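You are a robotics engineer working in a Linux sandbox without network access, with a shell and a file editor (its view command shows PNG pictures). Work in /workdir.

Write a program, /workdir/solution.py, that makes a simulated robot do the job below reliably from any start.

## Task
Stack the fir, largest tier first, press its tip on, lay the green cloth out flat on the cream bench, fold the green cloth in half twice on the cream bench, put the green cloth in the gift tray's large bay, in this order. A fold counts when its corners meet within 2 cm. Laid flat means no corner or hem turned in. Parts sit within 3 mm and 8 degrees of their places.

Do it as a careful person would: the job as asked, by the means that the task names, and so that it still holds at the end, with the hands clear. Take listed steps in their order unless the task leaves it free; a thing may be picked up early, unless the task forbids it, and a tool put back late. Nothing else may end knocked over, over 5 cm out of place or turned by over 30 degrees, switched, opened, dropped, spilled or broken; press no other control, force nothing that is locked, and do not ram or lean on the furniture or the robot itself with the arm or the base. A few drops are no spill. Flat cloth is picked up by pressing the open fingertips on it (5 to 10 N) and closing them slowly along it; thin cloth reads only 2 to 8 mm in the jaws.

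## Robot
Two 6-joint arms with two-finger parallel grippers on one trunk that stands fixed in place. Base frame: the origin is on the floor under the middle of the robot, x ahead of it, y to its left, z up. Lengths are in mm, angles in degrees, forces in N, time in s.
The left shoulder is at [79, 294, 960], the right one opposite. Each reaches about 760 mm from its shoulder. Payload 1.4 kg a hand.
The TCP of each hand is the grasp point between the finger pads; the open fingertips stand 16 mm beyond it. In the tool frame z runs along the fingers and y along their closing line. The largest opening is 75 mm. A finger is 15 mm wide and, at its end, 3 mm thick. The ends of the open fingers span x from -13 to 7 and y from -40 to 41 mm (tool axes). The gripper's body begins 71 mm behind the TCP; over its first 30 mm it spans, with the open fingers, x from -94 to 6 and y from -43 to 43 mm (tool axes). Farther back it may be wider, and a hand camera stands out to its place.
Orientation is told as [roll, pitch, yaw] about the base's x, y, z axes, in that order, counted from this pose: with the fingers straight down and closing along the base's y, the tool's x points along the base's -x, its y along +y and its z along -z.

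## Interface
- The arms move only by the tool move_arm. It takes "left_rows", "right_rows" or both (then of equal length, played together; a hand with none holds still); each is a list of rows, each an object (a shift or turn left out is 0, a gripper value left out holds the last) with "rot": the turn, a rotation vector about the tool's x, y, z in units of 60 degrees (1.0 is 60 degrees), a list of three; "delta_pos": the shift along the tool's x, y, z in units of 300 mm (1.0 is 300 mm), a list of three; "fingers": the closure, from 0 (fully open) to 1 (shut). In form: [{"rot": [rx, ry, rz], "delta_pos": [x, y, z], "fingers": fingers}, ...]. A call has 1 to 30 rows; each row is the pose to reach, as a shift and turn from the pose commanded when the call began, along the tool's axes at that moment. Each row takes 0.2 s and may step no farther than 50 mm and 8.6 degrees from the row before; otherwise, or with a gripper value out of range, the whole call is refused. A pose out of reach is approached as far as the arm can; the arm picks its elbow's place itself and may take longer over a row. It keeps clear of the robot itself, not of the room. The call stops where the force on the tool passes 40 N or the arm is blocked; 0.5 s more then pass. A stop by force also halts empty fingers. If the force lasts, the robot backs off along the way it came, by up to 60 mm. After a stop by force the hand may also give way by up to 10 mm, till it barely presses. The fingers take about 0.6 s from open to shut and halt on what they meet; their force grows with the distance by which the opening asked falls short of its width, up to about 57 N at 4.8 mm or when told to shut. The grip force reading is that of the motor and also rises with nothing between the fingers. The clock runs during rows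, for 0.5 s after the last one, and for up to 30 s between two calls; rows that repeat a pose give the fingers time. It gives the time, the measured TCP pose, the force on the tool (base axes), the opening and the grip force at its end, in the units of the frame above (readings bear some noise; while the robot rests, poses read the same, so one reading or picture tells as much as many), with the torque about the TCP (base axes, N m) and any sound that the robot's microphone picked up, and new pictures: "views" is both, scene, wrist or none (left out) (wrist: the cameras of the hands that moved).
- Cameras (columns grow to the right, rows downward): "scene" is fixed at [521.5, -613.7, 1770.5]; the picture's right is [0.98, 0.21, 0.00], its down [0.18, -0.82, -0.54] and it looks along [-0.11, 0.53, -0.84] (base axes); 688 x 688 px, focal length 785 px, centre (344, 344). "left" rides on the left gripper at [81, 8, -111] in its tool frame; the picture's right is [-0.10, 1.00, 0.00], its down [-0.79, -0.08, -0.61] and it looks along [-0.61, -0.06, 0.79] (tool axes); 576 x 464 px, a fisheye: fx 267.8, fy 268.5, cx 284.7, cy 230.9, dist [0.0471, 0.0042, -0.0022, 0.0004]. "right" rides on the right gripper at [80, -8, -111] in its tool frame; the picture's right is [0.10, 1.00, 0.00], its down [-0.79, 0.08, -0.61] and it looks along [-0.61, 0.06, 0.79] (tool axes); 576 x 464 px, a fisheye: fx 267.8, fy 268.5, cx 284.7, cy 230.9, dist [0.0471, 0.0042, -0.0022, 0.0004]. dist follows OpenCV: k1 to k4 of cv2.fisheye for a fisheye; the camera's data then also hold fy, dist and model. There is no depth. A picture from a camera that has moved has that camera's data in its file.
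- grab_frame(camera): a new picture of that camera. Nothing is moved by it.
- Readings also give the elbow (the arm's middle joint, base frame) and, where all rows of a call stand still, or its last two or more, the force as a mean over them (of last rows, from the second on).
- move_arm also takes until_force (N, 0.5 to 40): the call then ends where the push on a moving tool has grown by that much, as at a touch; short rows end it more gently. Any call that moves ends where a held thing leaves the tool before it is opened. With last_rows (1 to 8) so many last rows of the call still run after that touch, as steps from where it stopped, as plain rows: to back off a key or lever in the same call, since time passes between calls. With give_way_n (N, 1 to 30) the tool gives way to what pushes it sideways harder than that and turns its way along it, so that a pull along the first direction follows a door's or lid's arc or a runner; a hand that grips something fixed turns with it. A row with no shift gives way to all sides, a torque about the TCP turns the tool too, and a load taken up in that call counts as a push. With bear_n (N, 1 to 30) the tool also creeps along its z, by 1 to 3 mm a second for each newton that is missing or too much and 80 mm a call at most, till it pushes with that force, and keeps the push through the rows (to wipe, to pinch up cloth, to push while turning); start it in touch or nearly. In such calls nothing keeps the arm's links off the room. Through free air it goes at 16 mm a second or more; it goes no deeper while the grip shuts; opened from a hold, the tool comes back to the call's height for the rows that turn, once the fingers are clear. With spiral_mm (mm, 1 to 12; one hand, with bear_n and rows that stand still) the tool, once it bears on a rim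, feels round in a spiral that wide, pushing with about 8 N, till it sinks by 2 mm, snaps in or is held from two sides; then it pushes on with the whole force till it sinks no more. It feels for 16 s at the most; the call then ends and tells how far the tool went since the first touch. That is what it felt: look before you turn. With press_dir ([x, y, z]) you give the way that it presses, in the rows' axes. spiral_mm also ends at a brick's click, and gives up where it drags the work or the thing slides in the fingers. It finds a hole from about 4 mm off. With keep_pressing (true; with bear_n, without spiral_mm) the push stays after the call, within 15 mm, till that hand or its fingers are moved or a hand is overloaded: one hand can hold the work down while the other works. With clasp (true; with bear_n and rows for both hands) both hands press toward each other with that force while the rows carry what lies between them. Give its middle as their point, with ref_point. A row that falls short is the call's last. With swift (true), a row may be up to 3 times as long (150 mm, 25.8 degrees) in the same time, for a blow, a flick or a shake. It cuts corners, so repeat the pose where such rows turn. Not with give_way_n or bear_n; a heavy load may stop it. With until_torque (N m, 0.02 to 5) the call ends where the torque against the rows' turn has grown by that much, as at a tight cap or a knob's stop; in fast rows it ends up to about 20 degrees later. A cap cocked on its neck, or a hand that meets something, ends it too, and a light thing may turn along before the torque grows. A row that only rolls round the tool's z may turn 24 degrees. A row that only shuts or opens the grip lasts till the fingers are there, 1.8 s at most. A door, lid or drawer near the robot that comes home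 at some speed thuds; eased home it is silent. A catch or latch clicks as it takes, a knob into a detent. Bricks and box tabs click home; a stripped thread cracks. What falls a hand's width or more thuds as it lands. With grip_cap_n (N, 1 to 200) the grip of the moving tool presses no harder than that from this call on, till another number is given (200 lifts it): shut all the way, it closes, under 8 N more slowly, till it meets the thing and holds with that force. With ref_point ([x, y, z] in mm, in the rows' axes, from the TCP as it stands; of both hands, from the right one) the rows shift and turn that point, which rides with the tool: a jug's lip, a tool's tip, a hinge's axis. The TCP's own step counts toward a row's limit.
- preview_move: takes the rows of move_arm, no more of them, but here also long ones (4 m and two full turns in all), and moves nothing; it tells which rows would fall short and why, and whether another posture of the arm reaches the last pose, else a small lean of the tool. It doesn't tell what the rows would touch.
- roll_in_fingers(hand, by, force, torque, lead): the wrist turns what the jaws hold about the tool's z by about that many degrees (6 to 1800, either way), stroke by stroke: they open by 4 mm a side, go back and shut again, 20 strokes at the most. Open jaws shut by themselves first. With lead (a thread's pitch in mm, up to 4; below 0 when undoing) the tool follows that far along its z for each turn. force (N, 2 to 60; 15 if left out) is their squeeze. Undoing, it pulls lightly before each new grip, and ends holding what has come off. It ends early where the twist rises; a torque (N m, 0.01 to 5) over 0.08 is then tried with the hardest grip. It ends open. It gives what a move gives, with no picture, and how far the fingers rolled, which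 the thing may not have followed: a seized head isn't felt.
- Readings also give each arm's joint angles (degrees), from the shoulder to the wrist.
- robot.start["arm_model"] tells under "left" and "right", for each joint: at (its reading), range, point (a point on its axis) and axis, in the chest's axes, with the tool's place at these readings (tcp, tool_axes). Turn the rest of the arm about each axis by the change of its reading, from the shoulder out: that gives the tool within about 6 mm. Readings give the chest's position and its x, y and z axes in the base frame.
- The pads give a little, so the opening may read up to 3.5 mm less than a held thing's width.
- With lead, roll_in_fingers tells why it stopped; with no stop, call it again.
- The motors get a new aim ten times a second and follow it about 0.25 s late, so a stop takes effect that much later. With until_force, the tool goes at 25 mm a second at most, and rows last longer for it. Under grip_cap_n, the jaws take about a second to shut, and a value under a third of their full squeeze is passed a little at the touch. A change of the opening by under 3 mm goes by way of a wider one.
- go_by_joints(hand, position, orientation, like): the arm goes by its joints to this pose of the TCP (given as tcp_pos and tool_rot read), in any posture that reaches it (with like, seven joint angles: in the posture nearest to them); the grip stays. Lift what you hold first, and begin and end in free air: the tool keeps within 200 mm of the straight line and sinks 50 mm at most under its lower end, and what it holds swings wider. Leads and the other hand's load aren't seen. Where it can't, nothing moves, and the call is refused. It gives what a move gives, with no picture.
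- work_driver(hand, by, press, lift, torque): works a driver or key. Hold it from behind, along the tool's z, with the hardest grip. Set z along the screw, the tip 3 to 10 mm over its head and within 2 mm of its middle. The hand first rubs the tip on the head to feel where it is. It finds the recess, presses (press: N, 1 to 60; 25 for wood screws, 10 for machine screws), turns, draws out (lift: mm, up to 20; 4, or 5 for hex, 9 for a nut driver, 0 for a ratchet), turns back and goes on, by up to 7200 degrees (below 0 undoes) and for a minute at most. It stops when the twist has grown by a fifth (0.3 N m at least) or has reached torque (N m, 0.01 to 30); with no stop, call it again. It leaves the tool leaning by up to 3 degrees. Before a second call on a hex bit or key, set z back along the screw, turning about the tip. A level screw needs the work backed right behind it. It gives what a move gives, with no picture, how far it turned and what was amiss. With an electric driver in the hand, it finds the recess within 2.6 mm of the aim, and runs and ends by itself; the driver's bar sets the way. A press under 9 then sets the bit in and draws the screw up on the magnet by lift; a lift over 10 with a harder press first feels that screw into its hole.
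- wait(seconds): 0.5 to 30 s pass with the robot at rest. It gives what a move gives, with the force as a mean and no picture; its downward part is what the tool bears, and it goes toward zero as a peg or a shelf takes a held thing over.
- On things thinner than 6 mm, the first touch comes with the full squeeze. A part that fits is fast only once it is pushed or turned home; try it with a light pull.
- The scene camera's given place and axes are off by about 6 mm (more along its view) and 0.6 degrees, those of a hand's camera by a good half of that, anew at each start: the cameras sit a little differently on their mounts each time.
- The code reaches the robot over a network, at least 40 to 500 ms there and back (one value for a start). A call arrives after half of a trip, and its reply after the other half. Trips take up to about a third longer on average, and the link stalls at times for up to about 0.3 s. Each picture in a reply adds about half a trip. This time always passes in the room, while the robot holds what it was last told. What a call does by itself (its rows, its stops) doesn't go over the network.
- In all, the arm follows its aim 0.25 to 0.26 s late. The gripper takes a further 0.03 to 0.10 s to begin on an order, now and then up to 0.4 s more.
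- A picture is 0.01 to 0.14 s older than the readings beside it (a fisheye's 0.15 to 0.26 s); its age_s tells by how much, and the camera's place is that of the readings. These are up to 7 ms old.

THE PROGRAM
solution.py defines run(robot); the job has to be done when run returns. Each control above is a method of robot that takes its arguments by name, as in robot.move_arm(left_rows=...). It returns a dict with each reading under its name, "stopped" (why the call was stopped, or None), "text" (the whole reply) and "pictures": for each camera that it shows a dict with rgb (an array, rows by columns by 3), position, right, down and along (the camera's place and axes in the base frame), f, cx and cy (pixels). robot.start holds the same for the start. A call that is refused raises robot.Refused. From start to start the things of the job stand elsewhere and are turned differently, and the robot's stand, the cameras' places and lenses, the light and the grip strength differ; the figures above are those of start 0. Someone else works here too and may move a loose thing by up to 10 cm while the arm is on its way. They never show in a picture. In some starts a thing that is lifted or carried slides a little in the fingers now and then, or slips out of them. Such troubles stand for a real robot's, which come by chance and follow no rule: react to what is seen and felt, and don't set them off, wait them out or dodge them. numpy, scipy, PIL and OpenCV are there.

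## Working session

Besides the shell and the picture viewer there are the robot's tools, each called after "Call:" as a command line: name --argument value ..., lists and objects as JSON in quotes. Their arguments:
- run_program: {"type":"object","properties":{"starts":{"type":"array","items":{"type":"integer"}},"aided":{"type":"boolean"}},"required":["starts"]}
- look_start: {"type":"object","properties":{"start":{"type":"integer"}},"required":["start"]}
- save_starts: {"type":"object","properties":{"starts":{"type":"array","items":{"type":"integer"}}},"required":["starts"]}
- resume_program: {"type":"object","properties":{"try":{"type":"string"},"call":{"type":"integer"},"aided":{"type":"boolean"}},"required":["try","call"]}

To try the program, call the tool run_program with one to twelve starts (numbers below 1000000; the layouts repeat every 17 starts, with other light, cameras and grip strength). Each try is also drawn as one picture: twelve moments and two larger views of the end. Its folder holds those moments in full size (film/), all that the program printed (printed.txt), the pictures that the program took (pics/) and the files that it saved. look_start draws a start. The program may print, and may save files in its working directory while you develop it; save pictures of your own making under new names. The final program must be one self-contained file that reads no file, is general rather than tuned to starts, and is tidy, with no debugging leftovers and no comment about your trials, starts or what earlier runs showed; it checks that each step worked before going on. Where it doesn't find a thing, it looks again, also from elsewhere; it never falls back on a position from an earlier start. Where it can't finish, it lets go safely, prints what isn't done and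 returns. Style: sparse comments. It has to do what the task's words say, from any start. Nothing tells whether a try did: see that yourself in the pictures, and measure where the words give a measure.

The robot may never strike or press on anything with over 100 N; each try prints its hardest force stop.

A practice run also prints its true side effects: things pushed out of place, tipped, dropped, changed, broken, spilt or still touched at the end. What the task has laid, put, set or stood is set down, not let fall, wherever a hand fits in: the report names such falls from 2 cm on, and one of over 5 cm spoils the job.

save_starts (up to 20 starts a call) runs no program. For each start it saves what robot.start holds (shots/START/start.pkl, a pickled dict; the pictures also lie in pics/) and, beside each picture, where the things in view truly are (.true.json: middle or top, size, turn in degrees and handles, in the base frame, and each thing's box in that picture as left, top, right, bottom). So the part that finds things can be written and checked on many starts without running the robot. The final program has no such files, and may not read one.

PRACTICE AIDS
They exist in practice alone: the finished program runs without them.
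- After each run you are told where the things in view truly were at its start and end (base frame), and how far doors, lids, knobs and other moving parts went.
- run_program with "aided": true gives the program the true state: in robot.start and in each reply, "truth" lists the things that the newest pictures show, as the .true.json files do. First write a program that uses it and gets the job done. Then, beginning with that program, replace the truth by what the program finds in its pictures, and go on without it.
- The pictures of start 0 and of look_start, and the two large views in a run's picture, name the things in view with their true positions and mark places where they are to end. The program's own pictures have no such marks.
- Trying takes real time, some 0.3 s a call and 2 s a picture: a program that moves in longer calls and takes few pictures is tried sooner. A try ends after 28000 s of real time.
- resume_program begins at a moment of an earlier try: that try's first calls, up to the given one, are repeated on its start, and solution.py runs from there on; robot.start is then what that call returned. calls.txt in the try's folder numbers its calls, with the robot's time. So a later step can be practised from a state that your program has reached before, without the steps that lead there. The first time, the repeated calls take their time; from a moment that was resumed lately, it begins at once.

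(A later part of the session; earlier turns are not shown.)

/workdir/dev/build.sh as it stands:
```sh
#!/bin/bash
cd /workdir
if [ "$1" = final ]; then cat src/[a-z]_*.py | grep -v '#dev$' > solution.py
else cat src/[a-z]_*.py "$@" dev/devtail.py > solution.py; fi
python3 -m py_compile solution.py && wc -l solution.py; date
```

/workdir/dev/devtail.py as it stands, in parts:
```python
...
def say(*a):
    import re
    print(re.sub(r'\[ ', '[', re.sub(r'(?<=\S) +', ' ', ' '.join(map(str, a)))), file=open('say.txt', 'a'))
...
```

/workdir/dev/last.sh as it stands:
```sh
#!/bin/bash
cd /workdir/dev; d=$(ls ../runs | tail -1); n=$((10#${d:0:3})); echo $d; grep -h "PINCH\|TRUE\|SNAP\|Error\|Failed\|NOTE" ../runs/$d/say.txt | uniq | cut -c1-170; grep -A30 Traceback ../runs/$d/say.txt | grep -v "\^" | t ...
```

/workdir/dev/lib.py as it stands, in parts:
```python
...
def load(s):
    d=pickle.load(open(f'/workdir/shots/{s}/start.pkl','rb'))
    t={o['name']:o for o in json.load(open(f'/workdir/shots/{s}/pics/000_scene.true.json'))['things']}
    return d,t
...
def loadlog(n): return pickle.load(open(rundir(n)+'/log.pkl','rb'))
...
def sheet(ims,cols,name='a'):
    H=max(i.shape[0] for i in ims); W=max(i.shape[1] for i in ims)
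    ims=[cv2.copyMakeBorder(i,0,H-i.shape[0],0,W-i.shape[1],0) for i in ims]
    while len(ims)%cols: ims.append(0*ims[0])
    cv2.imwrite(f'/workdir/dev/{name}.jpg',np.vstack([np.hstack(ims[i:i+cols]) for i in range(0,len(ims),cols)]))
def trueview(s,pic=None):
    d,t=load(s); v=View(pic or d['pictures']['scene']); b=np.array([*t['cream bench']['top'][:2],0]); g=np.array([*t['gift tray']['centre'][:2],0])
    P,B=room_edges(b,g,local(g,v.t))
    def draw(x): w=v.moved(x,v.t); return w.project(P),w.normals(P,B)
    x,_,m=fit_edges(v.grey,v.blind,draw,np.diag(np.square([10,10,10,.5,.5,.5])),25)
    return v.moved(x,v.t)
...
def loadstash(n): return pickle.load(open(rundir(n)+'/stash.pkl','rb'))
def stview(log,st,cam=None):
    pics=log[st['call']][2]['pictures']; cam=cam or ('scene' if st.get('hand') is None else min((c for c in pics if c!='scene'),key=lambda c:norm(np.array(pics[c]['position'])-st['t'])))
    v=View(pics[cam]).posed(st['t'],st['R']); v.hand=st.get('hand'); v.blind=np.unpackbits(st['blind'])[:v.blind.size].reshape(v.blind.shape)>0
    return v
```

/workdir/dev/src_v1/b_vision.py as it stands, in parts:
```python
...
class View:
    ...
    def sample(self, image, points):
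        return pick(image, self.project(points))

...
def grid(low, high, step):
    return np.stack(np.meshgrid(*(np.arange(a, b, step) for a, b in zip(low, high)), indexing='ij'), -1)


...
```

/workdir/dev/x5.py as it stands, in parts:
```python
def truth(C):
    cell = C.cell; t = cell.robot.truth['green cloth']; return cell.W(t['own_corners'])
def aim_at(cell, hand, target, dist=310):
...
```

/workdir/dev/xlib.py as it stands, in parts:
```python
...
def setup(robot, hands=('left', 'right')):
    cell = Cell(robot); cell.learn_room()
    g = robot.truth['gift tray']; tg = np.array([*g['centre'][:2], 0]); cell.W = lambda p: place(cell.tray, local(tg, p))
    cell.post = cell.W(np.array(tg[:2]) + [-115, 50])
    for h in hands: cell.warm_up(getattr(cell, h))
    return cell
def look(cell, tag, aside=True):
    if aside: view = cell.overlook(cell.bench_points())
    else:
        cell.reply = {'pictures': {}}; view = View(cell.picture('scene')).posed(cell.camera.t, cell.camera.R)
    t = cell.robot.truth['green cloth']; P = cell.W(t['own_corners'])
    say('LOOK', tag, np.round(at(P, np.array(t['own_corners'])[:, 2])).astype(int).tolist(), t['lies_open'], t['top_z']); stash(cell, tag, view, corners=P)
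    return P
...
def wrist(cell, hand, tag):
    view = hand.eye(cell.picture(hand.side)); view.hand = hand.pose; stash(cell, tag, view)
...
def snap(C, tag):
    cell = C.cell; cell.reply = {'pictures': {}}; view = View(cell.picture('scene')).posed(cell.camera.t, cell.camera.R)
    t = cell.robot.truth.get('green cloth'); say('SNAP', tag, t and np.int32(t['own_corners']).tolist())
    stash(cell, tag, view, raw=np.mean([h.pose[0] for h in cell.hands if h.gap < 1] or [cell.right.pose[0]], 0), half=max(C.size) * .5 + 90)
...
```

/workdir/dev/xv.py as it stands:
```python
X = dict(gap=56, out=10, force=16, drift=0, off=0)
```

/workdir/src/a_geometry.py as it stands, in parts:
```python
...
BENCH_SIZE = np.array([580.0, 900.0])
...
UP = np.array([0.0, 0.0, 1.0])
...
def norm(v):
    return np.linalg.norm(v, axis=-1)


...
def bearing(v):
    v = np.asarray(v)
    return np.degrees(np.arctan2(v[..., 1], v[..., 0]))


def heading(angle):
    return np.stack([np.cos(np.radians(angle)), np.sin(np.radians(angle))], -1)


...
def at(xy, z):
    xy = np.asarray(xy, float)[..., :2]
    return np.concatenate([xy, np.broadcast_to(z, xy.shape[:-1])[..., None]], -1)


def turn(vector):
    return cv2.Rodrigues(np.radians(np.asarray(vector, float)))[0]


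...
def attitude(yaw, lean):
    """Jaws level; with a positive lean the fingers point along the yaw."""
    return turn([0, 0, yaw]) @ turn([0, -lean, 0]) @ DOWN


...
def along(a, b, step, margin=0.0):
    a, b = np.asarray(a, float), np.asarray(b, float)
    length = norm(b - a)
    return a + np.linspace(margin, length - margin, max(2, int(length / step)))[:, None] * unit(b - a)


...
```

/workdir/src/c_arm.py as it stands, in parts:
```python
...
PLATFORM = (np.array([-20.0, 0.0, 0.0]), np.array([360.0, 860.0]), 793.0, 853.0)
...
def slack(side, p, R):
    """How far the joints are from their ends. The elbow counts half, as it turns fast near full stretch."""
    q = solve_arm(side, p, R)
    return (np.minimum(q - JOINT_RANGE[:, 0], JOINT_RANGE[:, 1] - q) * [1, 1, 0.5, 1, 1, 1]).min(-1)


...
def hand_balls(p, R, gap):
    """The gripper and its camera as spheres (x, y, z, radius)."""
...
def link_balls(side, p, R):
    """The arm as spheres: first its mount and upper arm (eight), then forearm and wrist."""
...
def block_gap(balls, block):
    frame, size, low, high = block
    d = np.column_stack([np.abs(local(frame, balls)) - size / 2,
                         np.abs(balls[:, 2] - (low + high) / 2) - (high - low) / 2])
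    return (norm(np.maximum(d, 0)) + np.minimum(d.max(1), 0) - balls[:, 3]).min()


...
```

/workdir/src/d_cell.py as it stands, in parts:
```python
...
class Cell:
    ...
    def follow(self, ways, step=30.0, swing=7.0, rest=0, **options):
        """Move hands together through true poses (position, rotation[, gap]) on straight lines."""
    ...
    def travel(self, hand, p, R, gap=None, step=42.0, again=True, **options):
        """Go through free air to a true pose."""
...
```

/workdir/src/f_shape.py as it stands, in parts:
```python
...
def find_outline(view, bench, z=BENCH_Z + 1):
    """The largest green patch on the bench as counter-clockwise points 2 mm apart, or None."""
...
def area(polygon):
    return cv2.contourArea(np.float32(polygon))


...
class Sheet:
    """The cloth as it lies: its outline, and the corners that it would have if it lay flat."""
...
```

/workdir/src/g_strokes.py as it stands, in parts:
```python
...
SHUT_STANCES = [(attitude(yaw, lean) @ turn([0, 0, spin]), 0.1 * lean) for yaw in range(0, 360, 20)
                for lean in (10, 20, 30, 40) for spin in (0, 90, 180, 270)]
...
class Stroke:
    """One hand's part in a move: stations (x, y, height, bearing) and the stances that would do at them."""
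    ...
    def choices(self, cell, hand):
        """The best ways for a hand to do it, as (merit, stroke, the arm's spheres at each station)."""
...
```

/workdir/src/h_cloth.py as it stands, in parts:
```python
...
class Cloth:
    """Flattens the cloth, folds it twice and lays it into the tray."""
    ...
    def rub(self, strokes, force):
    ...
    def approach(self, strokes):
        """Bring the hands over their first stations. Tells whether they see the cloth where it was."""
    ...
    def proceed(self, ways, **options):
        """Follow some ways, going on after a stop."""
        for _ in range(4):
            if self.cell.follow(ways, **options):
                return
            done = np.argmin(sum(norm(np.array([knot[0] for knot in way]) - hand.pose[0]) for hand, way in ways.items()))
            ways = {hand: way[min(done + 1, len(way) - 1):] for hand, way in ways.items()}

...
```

View /workdir/dev/a.jpg

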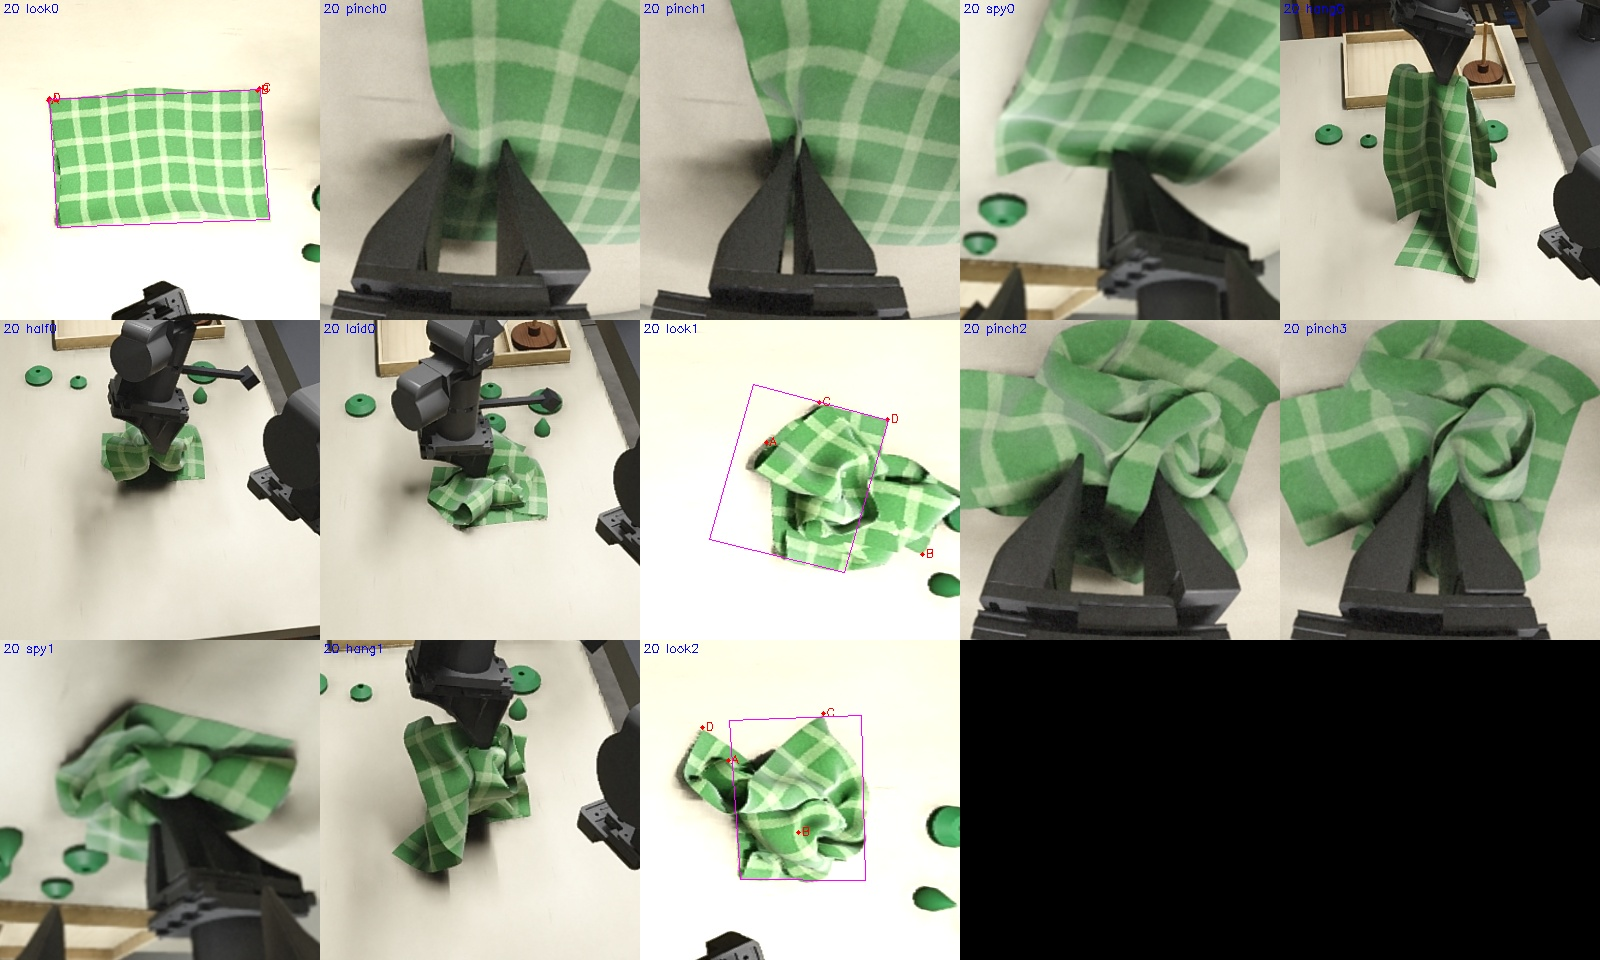

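```bash
cd /workdir/dev; cat > t10.py <<'E'
from lib import *
def bite(yaw,e,beta,spin): return attitude(yaw,90-e)@turn([0,0,spin])@turn([0,beta,0])
def clear(p,R,gap,bench):
    b=np.vstack([hand_balls(p,R,gap),link_balls('left',p,R)[4:]]); far=norm(b[:,:3]-p)>25
    return min(block_gap(b,PLATFORM)-12, block_gap(b[far],(bench,BENCH_SIZE,600,740)))
for bx,by in [(457,-95),(557,-95),(457,5),(457,55),(507,55),(557,55)]:
    bench=np.array([bx,by,0.]); edge=by+450; out=[]
    for x,g,beta,spin,e0 in itertools.product(range(bx-290+90,520,20),(-20,-10,0,10,20,30),range(-50,51,10),(90,-90),(20,30,40)):
        yaw=-90+g; p=np.array([x,edge+6,742.]); R=bite(yaw,e0,beta,spin)
        s0=min(slack('left',p,R),slack('left',p-35*R[:,2],R))
        if s0<3 or clear(p,R,30,bench)<2: continue
        d=at(heading(yaw),0.)
        for e1 in (140,130,120):
            q=p+246*d+[0,0,8]; R1=bite(yaw,e1,beta,spin)
            s1=slack('left',q,R1); s2=slack('left',p+123*d+[0,0,125],bite(yaw,90,beta,spin))
            if clear(q,R1,10,bench)>8: out.append((min(s0,s1,s2,9)-.1*abs(g)-.04*abs(beta)-.1*e0+.1*e1,x,g,beta,spin,e0,e1,s0,s2,s1))
    print(bx,by)
    for spin in (90,-90):
        for o in sorted([o for o in out if o[4]==spin])[::-1][:2]: print('  ',np.round(o).astype(int))
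E
python3 t10.py
```

```text
457 -95
   [-28 297  10   0  90  20 140   4 -39  -3]
   [-29 297  10   0  90  20 130   4 -39   0]
   [ 20 497   0 -30 -90  20 140   9  31  12]
   [ 20 477   0 -30 -90  20 140   9  28  16]
557 -95
   [-55 377 -10  20  90  20 130   4 -64 -17]
   [-56 377 -10  20  90  20 120   4 -64 -22]
   [ 20 497   0 -30 -90  20 140   9  31  12]
   [ 20 477   0 -30 -90  20 140   9  28  16]
457 5
   [-33 257  30  10  90  20 140   5 -41   4]
   [-34 257  30  10  90  20 130   5 -41  -1]
   [ 19 417   0 -40 -90  20 140   9  14  22]
   [ 19 497  10 -30 -90  20 140   9  33  14]
457 55
   [-30 317   0  20  90  40 120   4 -38 -35]
   [-36 257  10  20  90  30 140   5 -45  -5]
   [ 18 477   0 -40 -90  30 140  11  22  23]
   [ 18 457   0 -40 -90  30 140  13  20  21]
507 55
   [-33 347   0  30  90  30 130   4 -40 -41]
   [-38 347   0  30  90  30 120   4 -40 -46]
   [ 18 487   0 -40 -90  30 140   9  23  24]
   [ 18 467   0 -40 -90  30 140  12  21  22]
557 55
   [ 18 477   0 -40 -90  30 140  11  22  23]
   [ 18 457   0 -40 -90  30 140  13  20  21]
```

```bash
cd /workdir/dev; sed -n '1,/^def line/p' x5.py > xl2.py; cat > x6.py <<'E'
def bite(yaw, e, beta, spin=-90): return attitude(yaw, 90 - e) @ turn([0, 0, spin]) @ turn([0, beta, 0])
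def drag(C, hand, spot, shift):
    s = max(Stroke([[*p, 2, 0] for p in along(spot, spot + shift, 40)], 0, SHUT_STANCES).choices(C.cell, hand), key=lambda c: c[0])[1]
    C.approach([s]); C.rub([s], 5)
def left_side(S):
    c = S.corners[np.argsort(S.corners[:, 1])]; a, b = c[2:][np.argsort(c[2:, 0])]; return a, b, c[:2].mean(0)
def to_edge(C, over):
    cell = C.cell; edge = cell.bench[1] + 450; S = C.sheet; a, b, far = left_side(S); m = (a + b) / 2
    shift = np.array([0, edge + over - m[1]]); drag(C, cell.left, np.array([S.frame[0], m[1] - over - 20]), shift)
    return C.look(S.frame + [*shift, 0])
def sandwich(C, off=0, beta=-30):
    cell = C.cell; h = cell.left; edge = cell.bench[1] + 450; a, b, far = left_side(C.sheet); yaw = bearing(b - a) - 90
    p = np.array([(a[0] + b[0]) / 2 + off, edge + 8, 742]); R = bite(yaw, X['e0'], beta)
    cell.travel(h, p - 60 * R[:, 2] + 60 * UP, R, 50)
    cell.follow({h: [(p - 55 * R[:, 2] - 15 * UP, R), (p - 3 * UP, R)]}, step=14, rest=2); wrist(cell, h, 'in')
    cell.follow({h: [(p, R, g) for g in (35, 20, 8, 0)]}, rest=2); wrist(cell, h, 'shut'); say('PINCH', [h.width])
    return p, yaw
def experiment(robot):
    cell = setup(robot, ['left']); C = Cloth(cell); C.size = np.array([298., 186]); S = C.look(np.array([425, 116, 92.])); h = cell.left
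    S = to_edge(C, 36); far = left_side(S)[2]
    p, yaw = sandwich(C, X['off']); d = at(heading(yaw), 0.); L = (at(far, 0.) - p) @ d; L -= 298 - L; say('NOTE', p, yaw, L)
    way = [(p + t * L * d + np.interp(t, [0, .15, .5, .85, 1], [0, 45, X['h'], 50, 16]) * UP, bite(yaw, X['e0'] + t * (140 - X['e0']), -30)) for t in np.linspace(0, 1, 19)[1:]]
    for k in (0, 6, 12):
        C.proceed({h: way[k:k + 6]}, step=12, rest=1); snap(C, 'fold')
    q, R = way[-1]; wrist(cell, h, 'end')
    cell.follow({h: [(q, R, 14), (q + 45 * d + 6 * UP, R), (q + 55 * d + 50 * UP, R)]}, step=10)
    C.size = np.array([186., 149]); S = C.look(np.array([*(q - 50 * d)[:2], yaw - 90]))
    S = to_edge(C, 36); p, yaw = sandwich(C); d = at(heading(yaw), 0.)
    C.proceed({h: [(p + 10 * d + 20 * UP, bite(yaw, 30, -30)), (p + 120 * d + 160 * UP, bite(yaw, 90, -30))]}, step=16, rest=2); snap(C, 'hang'); wrist(cell, h, 'hang')
    C.proceed({h: [(p + 330 * d + 150 * UP, bite(yaw, 90, -30)), (p + 270 * d + 110 * UP, bite(yaw, 80, -30)), (p + 150 * d + 16 * UP, bite(yaw, 40, -30))]}, step=16, rest=1)
    q, R = p + 150 * d + 16 * UP, bite(yaw, 40, -30)
    cell.follow({h: [(q, R, 20), (q - 45 * d + 6 * UP, R), (q - 55 * d + 50 * UP, R)]}, step=10); C.look(np.array([*(q + 50 * d)[:2], yaw - 90]))
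E
echo "X = dict(e0=20, off=0, h=110)" > xv.py; ./build.sh dev/xlib.py dev/xl2.py dev/x6.py dev/xv.py
```

```text
1863 solution.py
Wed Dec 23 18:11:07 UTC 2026
```

Call:
resume_program --try "015_start5" --call 62 --aided true

```text
start 5: the program ran to its end; ended at 243 s after 48 calls; force stops 0; side effects: none; picture: runs/021_start5/film.png
truly, at the start (base frame, mm): largest fir tier middle [279.0, -166.0, 748.0], turned -103.0 degrees; large fir tier middle [584.0, -195.0, 748.0], turned -146.0 degrees; middle fir tier middle [373.0, -122.0, 748.0], turned 84.0 degrees; small fir tier middle [365.0, -205.0, 748.0], turned 163.0 degrees; smallest fir tier middle [511.0, -167.0, 748.0], turned 164.0 degrees; fir tip middle [296.0, -99.0, 755.0], turned 82.0 degrees; green cloth middle [413.0, 158.0, 742.0], its own corners [[284.0, 326.0, 741.0], [481.0, 115.0, 742.0], [568.0, 4.0, 741.0], [464.0, 179.0, 741.0]], 64% lying open; cream bench top [457.0, -95.0, 740.0], turned -90.0 degrees; gift tray's large bay top [432.0, -390.0, 745.0], turned -90.0 degrees; fir tree foot middle [267.0, -340.0, 809.0], turned -90.0 degrees; gift tray middle [382.0, -390.0, 755.0], turned -90.0 degrees
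truly, at the end (base frame, mm): largest fir tier middle [279.0, -166.0, 748.0], turned -103.0 degrees; large fir tier middle [584.0, -195.0, 748.0], turned -146.0 degrees; middle fir tier middle [373.0, -122.0, 748.0], turned 84.0 degrees; small fir tier middle [365.0, -205.0, 748.0], turned 163.0 degrees; smallest fir tier middle [511.0, -167.0, 748.0], turned 164.0 degrees; fir tip middle [296.0, -99.0, 755.0], turned 82.0 degrees; green cloth middle [413.0, 177.0, 744.0], its own corners [[503.0, 100.0, 744.0], [497.0, 112.0, 741.0], [498.0, 103.0, 741.0], [501.0, 99.0, 742.0]], 27% lying open; cream bench top [457.0, -95.0, 740.0], turned -90.0 degrees; gift tray's large bay top [432.0, -390.0, 745.0], turned -90.0 degrees; fir tree foot middle [267.0, -340.0, 809.0], turned -90.0 degrees; gift tray middle [382.0, -390.0, 755.0], turned -90.0 degrees
```

```bash
/workdir/dev/last.sh 320 5
```

```text
021_start5
TRUE [[509, 274, 741], [524, -25, 741], [526, -27, 741], [511, 273, 741]] 0.52 760.0
TRUE [[509, 381, 719], [520, 89, 741], [521, 87, 741], [511, 382, 724]] 0.51 760.0
PINCH [2.9]
NOTE [420.5 361.8 742. ] -89.82860750391438 262.8934269752043
SNAP fold [[456, 345, 796], [522, 94, 741], [524, 92, 742], [482, 338, 806]]
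SNAP fold [[504, 150, 824], [522, 94, 741], [524, 92, 742], [449, 161, 767]]
SNAP fold [[514, 81, 745], [523, 93, 741], [525, 92, 742], [462, 124, 742]]
TRUE [[511, 78, 746], [520, 92, 741], [522, 90, 742], [460, 122, 742]] 0.26 768.0
TRUE [[503, 240, 747], [511, 251, 741], [513, 249, 742], [453, 287, 742]] 0.26 762.0
PINCH [2.9]
SNAP hang [[513, 224, 789], [508, 256, 792], [506, 253, 786], [497, 251, 789]]
TRUE [[500, 98, 744], [494, 110, 741], [495, 101, 741], [498, 97, 742]] 0.27 765.0
```

View /workdir/dev/a.jpg

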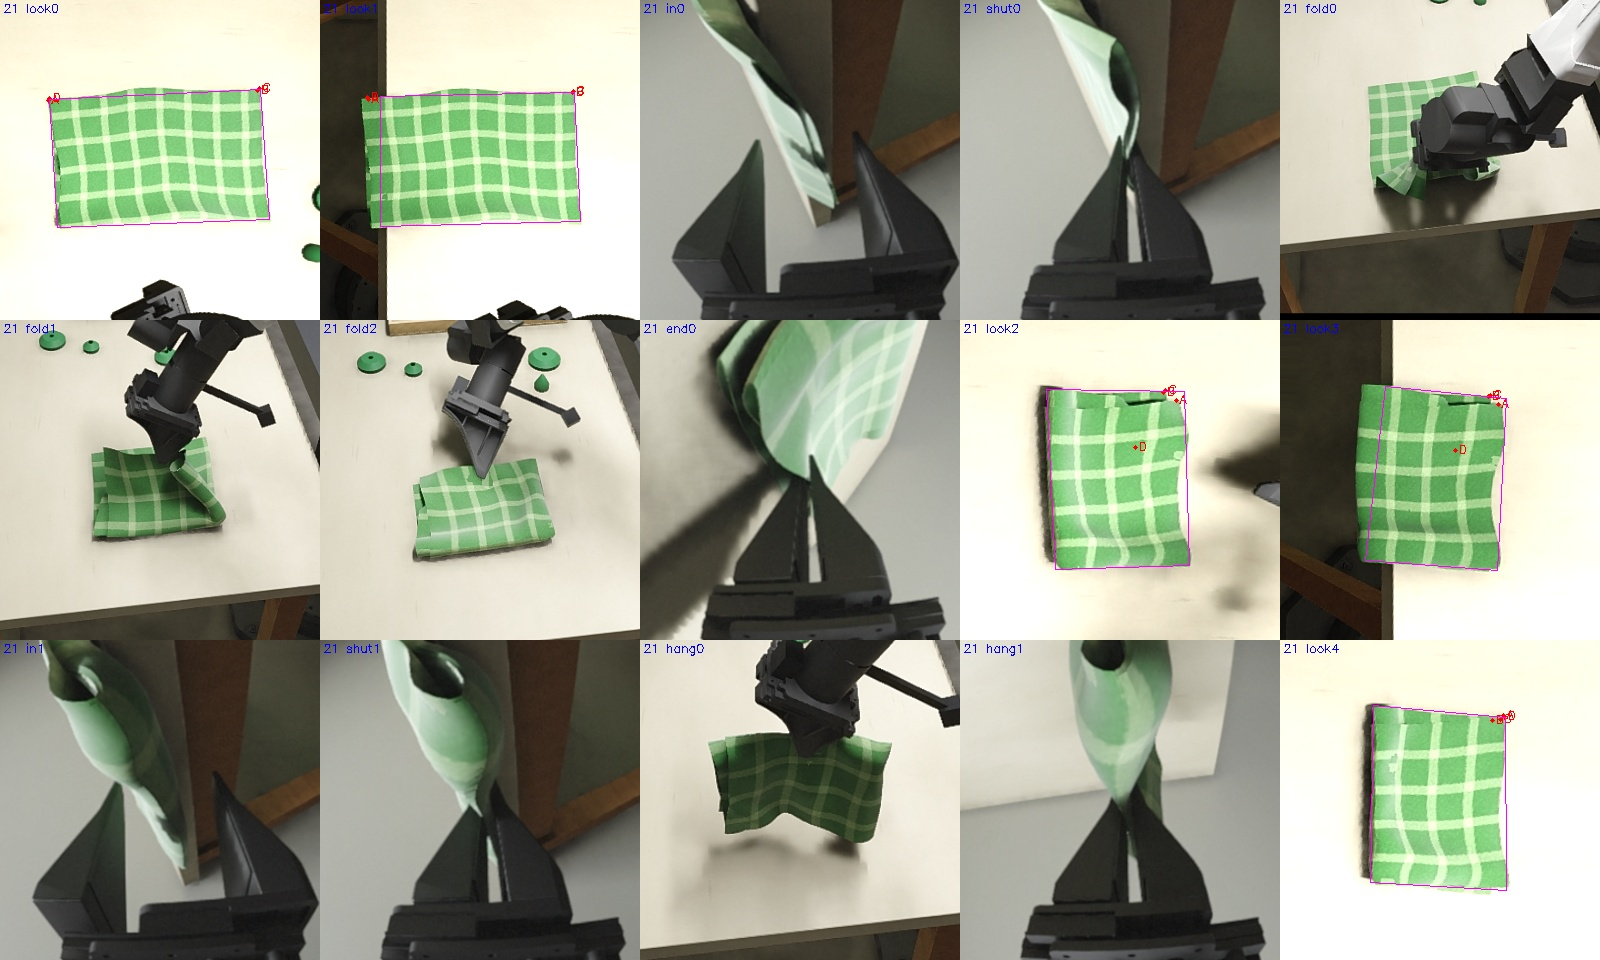

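```bash
cd /workdir/dev; grep -n -A14 "^def experiment" x3.py | cut -c1-260; ls ../runs | grep "^01[2-5]" | tr '\n' ' '; python3 film.py 250 6 16:5 16:22 16:39 16:56 16:73 16:90 16:107 16:124 16:141 16:158 16:175 16:192 17:73 17:90 17:107 17:124 17:141 17:158 17:175 17:192 -t s.look
```

```text
81:def experiment(robot):
82-    v = (start_no(robot) - 5) // 17
83-    cell = setup(robot); C = Cloth(cell); C.look()
84-    lift1(C)
85-    V = [(45, 14, 56, 0, 7, 'press'), (45, 28, 70, 1, 9, 'press'), (45, 5, 70, 1, 7, 'air'), (45, 14, 70, 0.5, 7, 'air'),
86-         (90, 10, 56, 1, 7, 'press'), (90, 10, 56, 0.5, 7, 'air'), (90, -8, 70, 1, 7, 'air'), (90, 22, 60, 1, 9, 'press'),
87-         (0, 10, 56, 0, 7, 'press'), (0, -8, 70, 0, 7, 'air'), (0, 25, 56, 0, 7, 'air'), (90, -20, 64, 0, 7, 'air')][v]
88-    say('VARIANT', V); lift2(C, *V)
89-    fold1(C, (50, 64, 74)[v % 3], ('tilt', 'brush')[v % 2])
012_start5 013_start9 015_start107 015_start124 015_start141 015_start158 015_start175 015_start192 015_start22 015_start39 015_start5 015_start56 015_start73 015_start90 
```

View /workdir/dev/a.jpg

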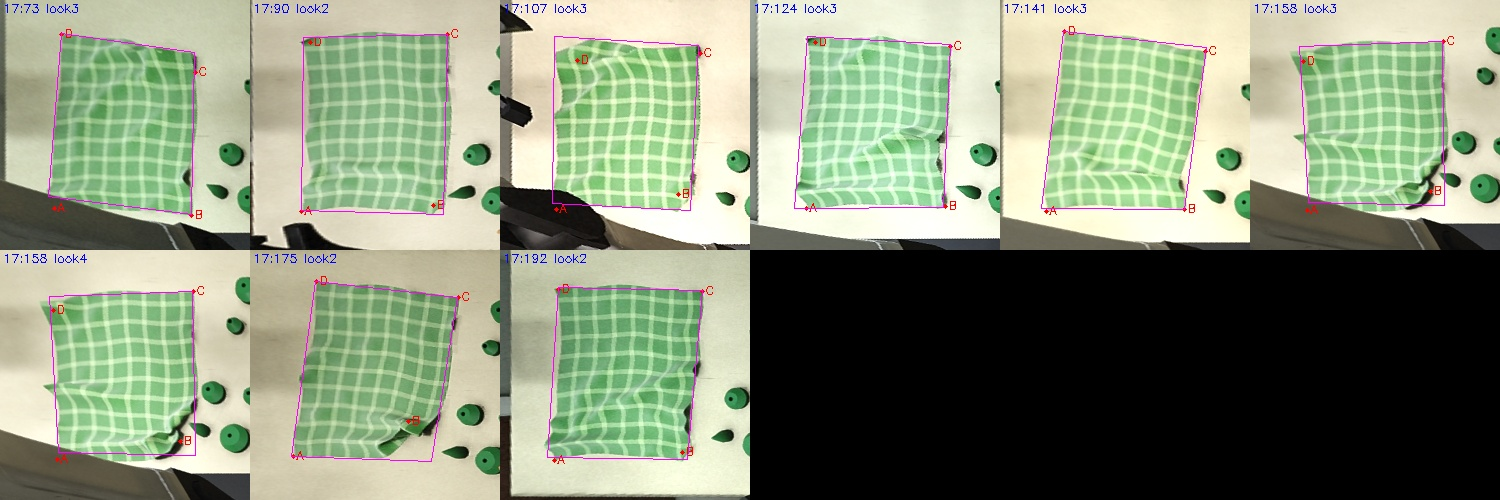

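```bash
cd /workdir/dev; python3 - <<'E'
from lib import *
import subprocess
ims=[]
for run in (15,16):
  for k in range(12):
    n=f'{run}:{5+17*k}'
    try: S=loadstash(n); log=loadlog(n)
    except Exception: continue
    L=[s for s in S if s['tag']=='look' and 'corners' in s and area(s['corners'])>80000]
    if not L: continue
    st=L[0]; v=stview(log,st); W=240; c=st['corners'].mean(0); h=225
    P=at(grid(c-h,c+h,2*h/W)[:W,:W],742.)[::-1,::-1]
    im=np.uint8(np.clip(1.1*np.stack([v.sample(v.rgb[...,j],P) for j in (2,1,0)],-1),0,255)).copy()
    for q in st['corners']: cv2.circle(im,tuple(np.int32(W-1-(q-c+h)[::-1]*W/2/h)),2,(0,0,255),-1)
    cv2.putText(im,n+f' v{k}',(3,12),0,.4,(255,0,0),1); ims.append(im)
sheet(ims,7)
E
```

```text
(no output)
```

View /workdir/dev/a.jpg

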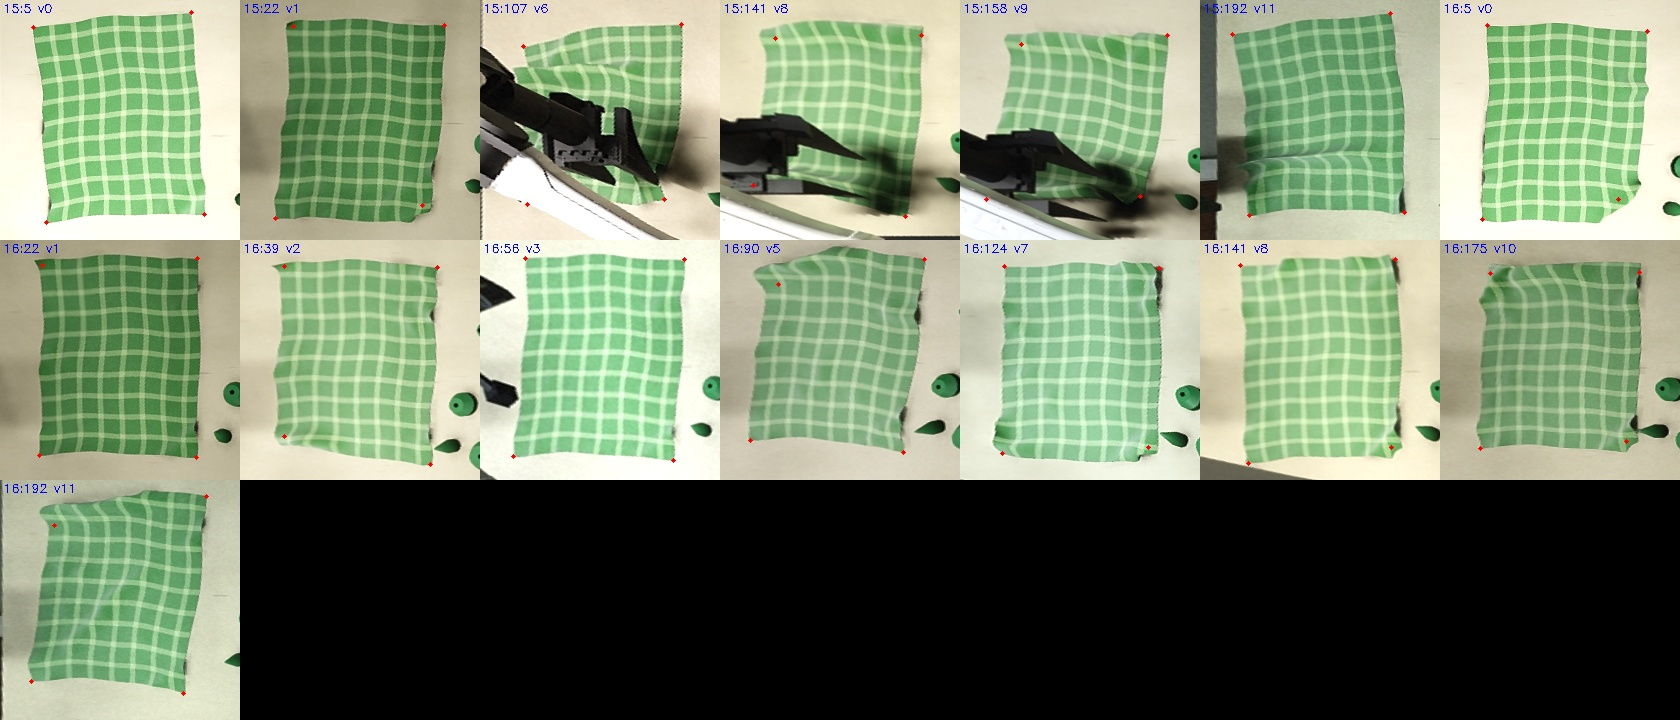

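```bash
cd /workdir/dev; python3 - <<'E'
from lib import *
ims=[]
for s in (5,7,10):
    d,t=load(s); v=trueview(s); P0=np.array(t['green cloth']['own_corners'])[:,:2]; W=520; c=P0.mean(0)-[20,0]; h=260
    P=at(grid(c-h,c+h,2*h/W)[:W,:W],742.)[::-1,::-1]
    im=np.uint8(np.clip(1.1*np.stack([v.sample(v.rgb[...,j],P) for j in (2,1,0)],-1),0,255)).copy()
    px=lambda q: np.int32(W-1-(np.asarray(q)[...,:2]-c+h)[...,::-1]*W/2/h)
    b=np.array([*t['cream bench']['top'][:2],0]); S=Sheet(find_outline(v,b),np.array([372.,298]))
    for nm,q in zip('ABCD',P0): cv2.circle(im,tuple(px(q)),3,(0,0,255),-1); cv2.putText(im,nm,tuple(px(q)+4),0,.5,(0,0,255),1)
    cv2.polylines(im,[px(S.corners)],True,(255,0,255),1); ims.append(im)
sheet(ims,3)
for s in range(17):
    d,t=load(s); P0=np.array(t['green cloth']['own_corners'])[:,:2]; b=np.array([*t['cream bench']['top'][:2],0])
    S=Sheet(find_outline(trueview(s),b),np.array([372.,298]))
    print(s,b[:2],S.frame-b,[(round(f.depth),round(float(bearing(f.normal)))) for f in S.flaps[:3]],round(float(bearing(P0[0]-P0[2]))))
E
```

```text
0 [507.  55.] [-51.  244.8   7.8] [(164, -152), (88, 166), (84, 55)] 137
1 [457. -45.] [ -8.8 171.2  22. ] [(165, -137), (160, -176), (77, 69)] 153
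2 [557. -45.] [-60.2 201.4  23.1] [(165, -137), (77, 67), (65, -157)] 152
3 [557. -95.] [-34.9 199.1  37.7] [(166, -122), (81, 85), (60, -143)] 168
4 [457. -45.] [-52.8 229.3  11.2] [(159, -148), (87, 61), (60, -169)] 141
5 [457. -95.] [-73.2 239.8   1.7] [(158, -158), (86, 51), (57, -179)] 131
6 [457. -95.] [-232.9  342.1    2.4] [(230, 136), (186, 72), (175, -146)] 157
7 [557.  55.] [-63.8 241.   15.6] [(157, -144), (87, 65), (57, -165)] 145
8 [457.   5.] [-45.6 189.2  16.8] [(161, -143), (87, 66), (66, -164)] 146
9 [507.   5.] [-71.1 200.5  14.2] [(165, -145), (152, 152), (78, 61)] 145
10 [457.  55.] [-50.2 186.9  32.9] [(158, -127), (88, 83), (61, -147)] 162
11 [507.   5.] [ 92.9 284.5  35. ] [(178, 21), (162, 70), (5, -96)] 155
12 [507.   5.] [-71.6 191.6  21.2] [(156, -138), (87, 71), (58, -159)] 151
13 [457.   5.] [-106.   208.7   16.8] [(157, -143), (87, 66), (62, -164)] 146
14 [507.   5.] [-78.8 191.2   4. ] [(168, -156), (143, 144), (74, 51)] 134
15 [557.  55.] [-34.1 174.4  29.6] [(168, -131), (79, 73), (64, -151)] 158
16 [457. -45.] [-37.5 189.8  20.7] [(156, -139), (88, 70), (62, -160)] 150
```

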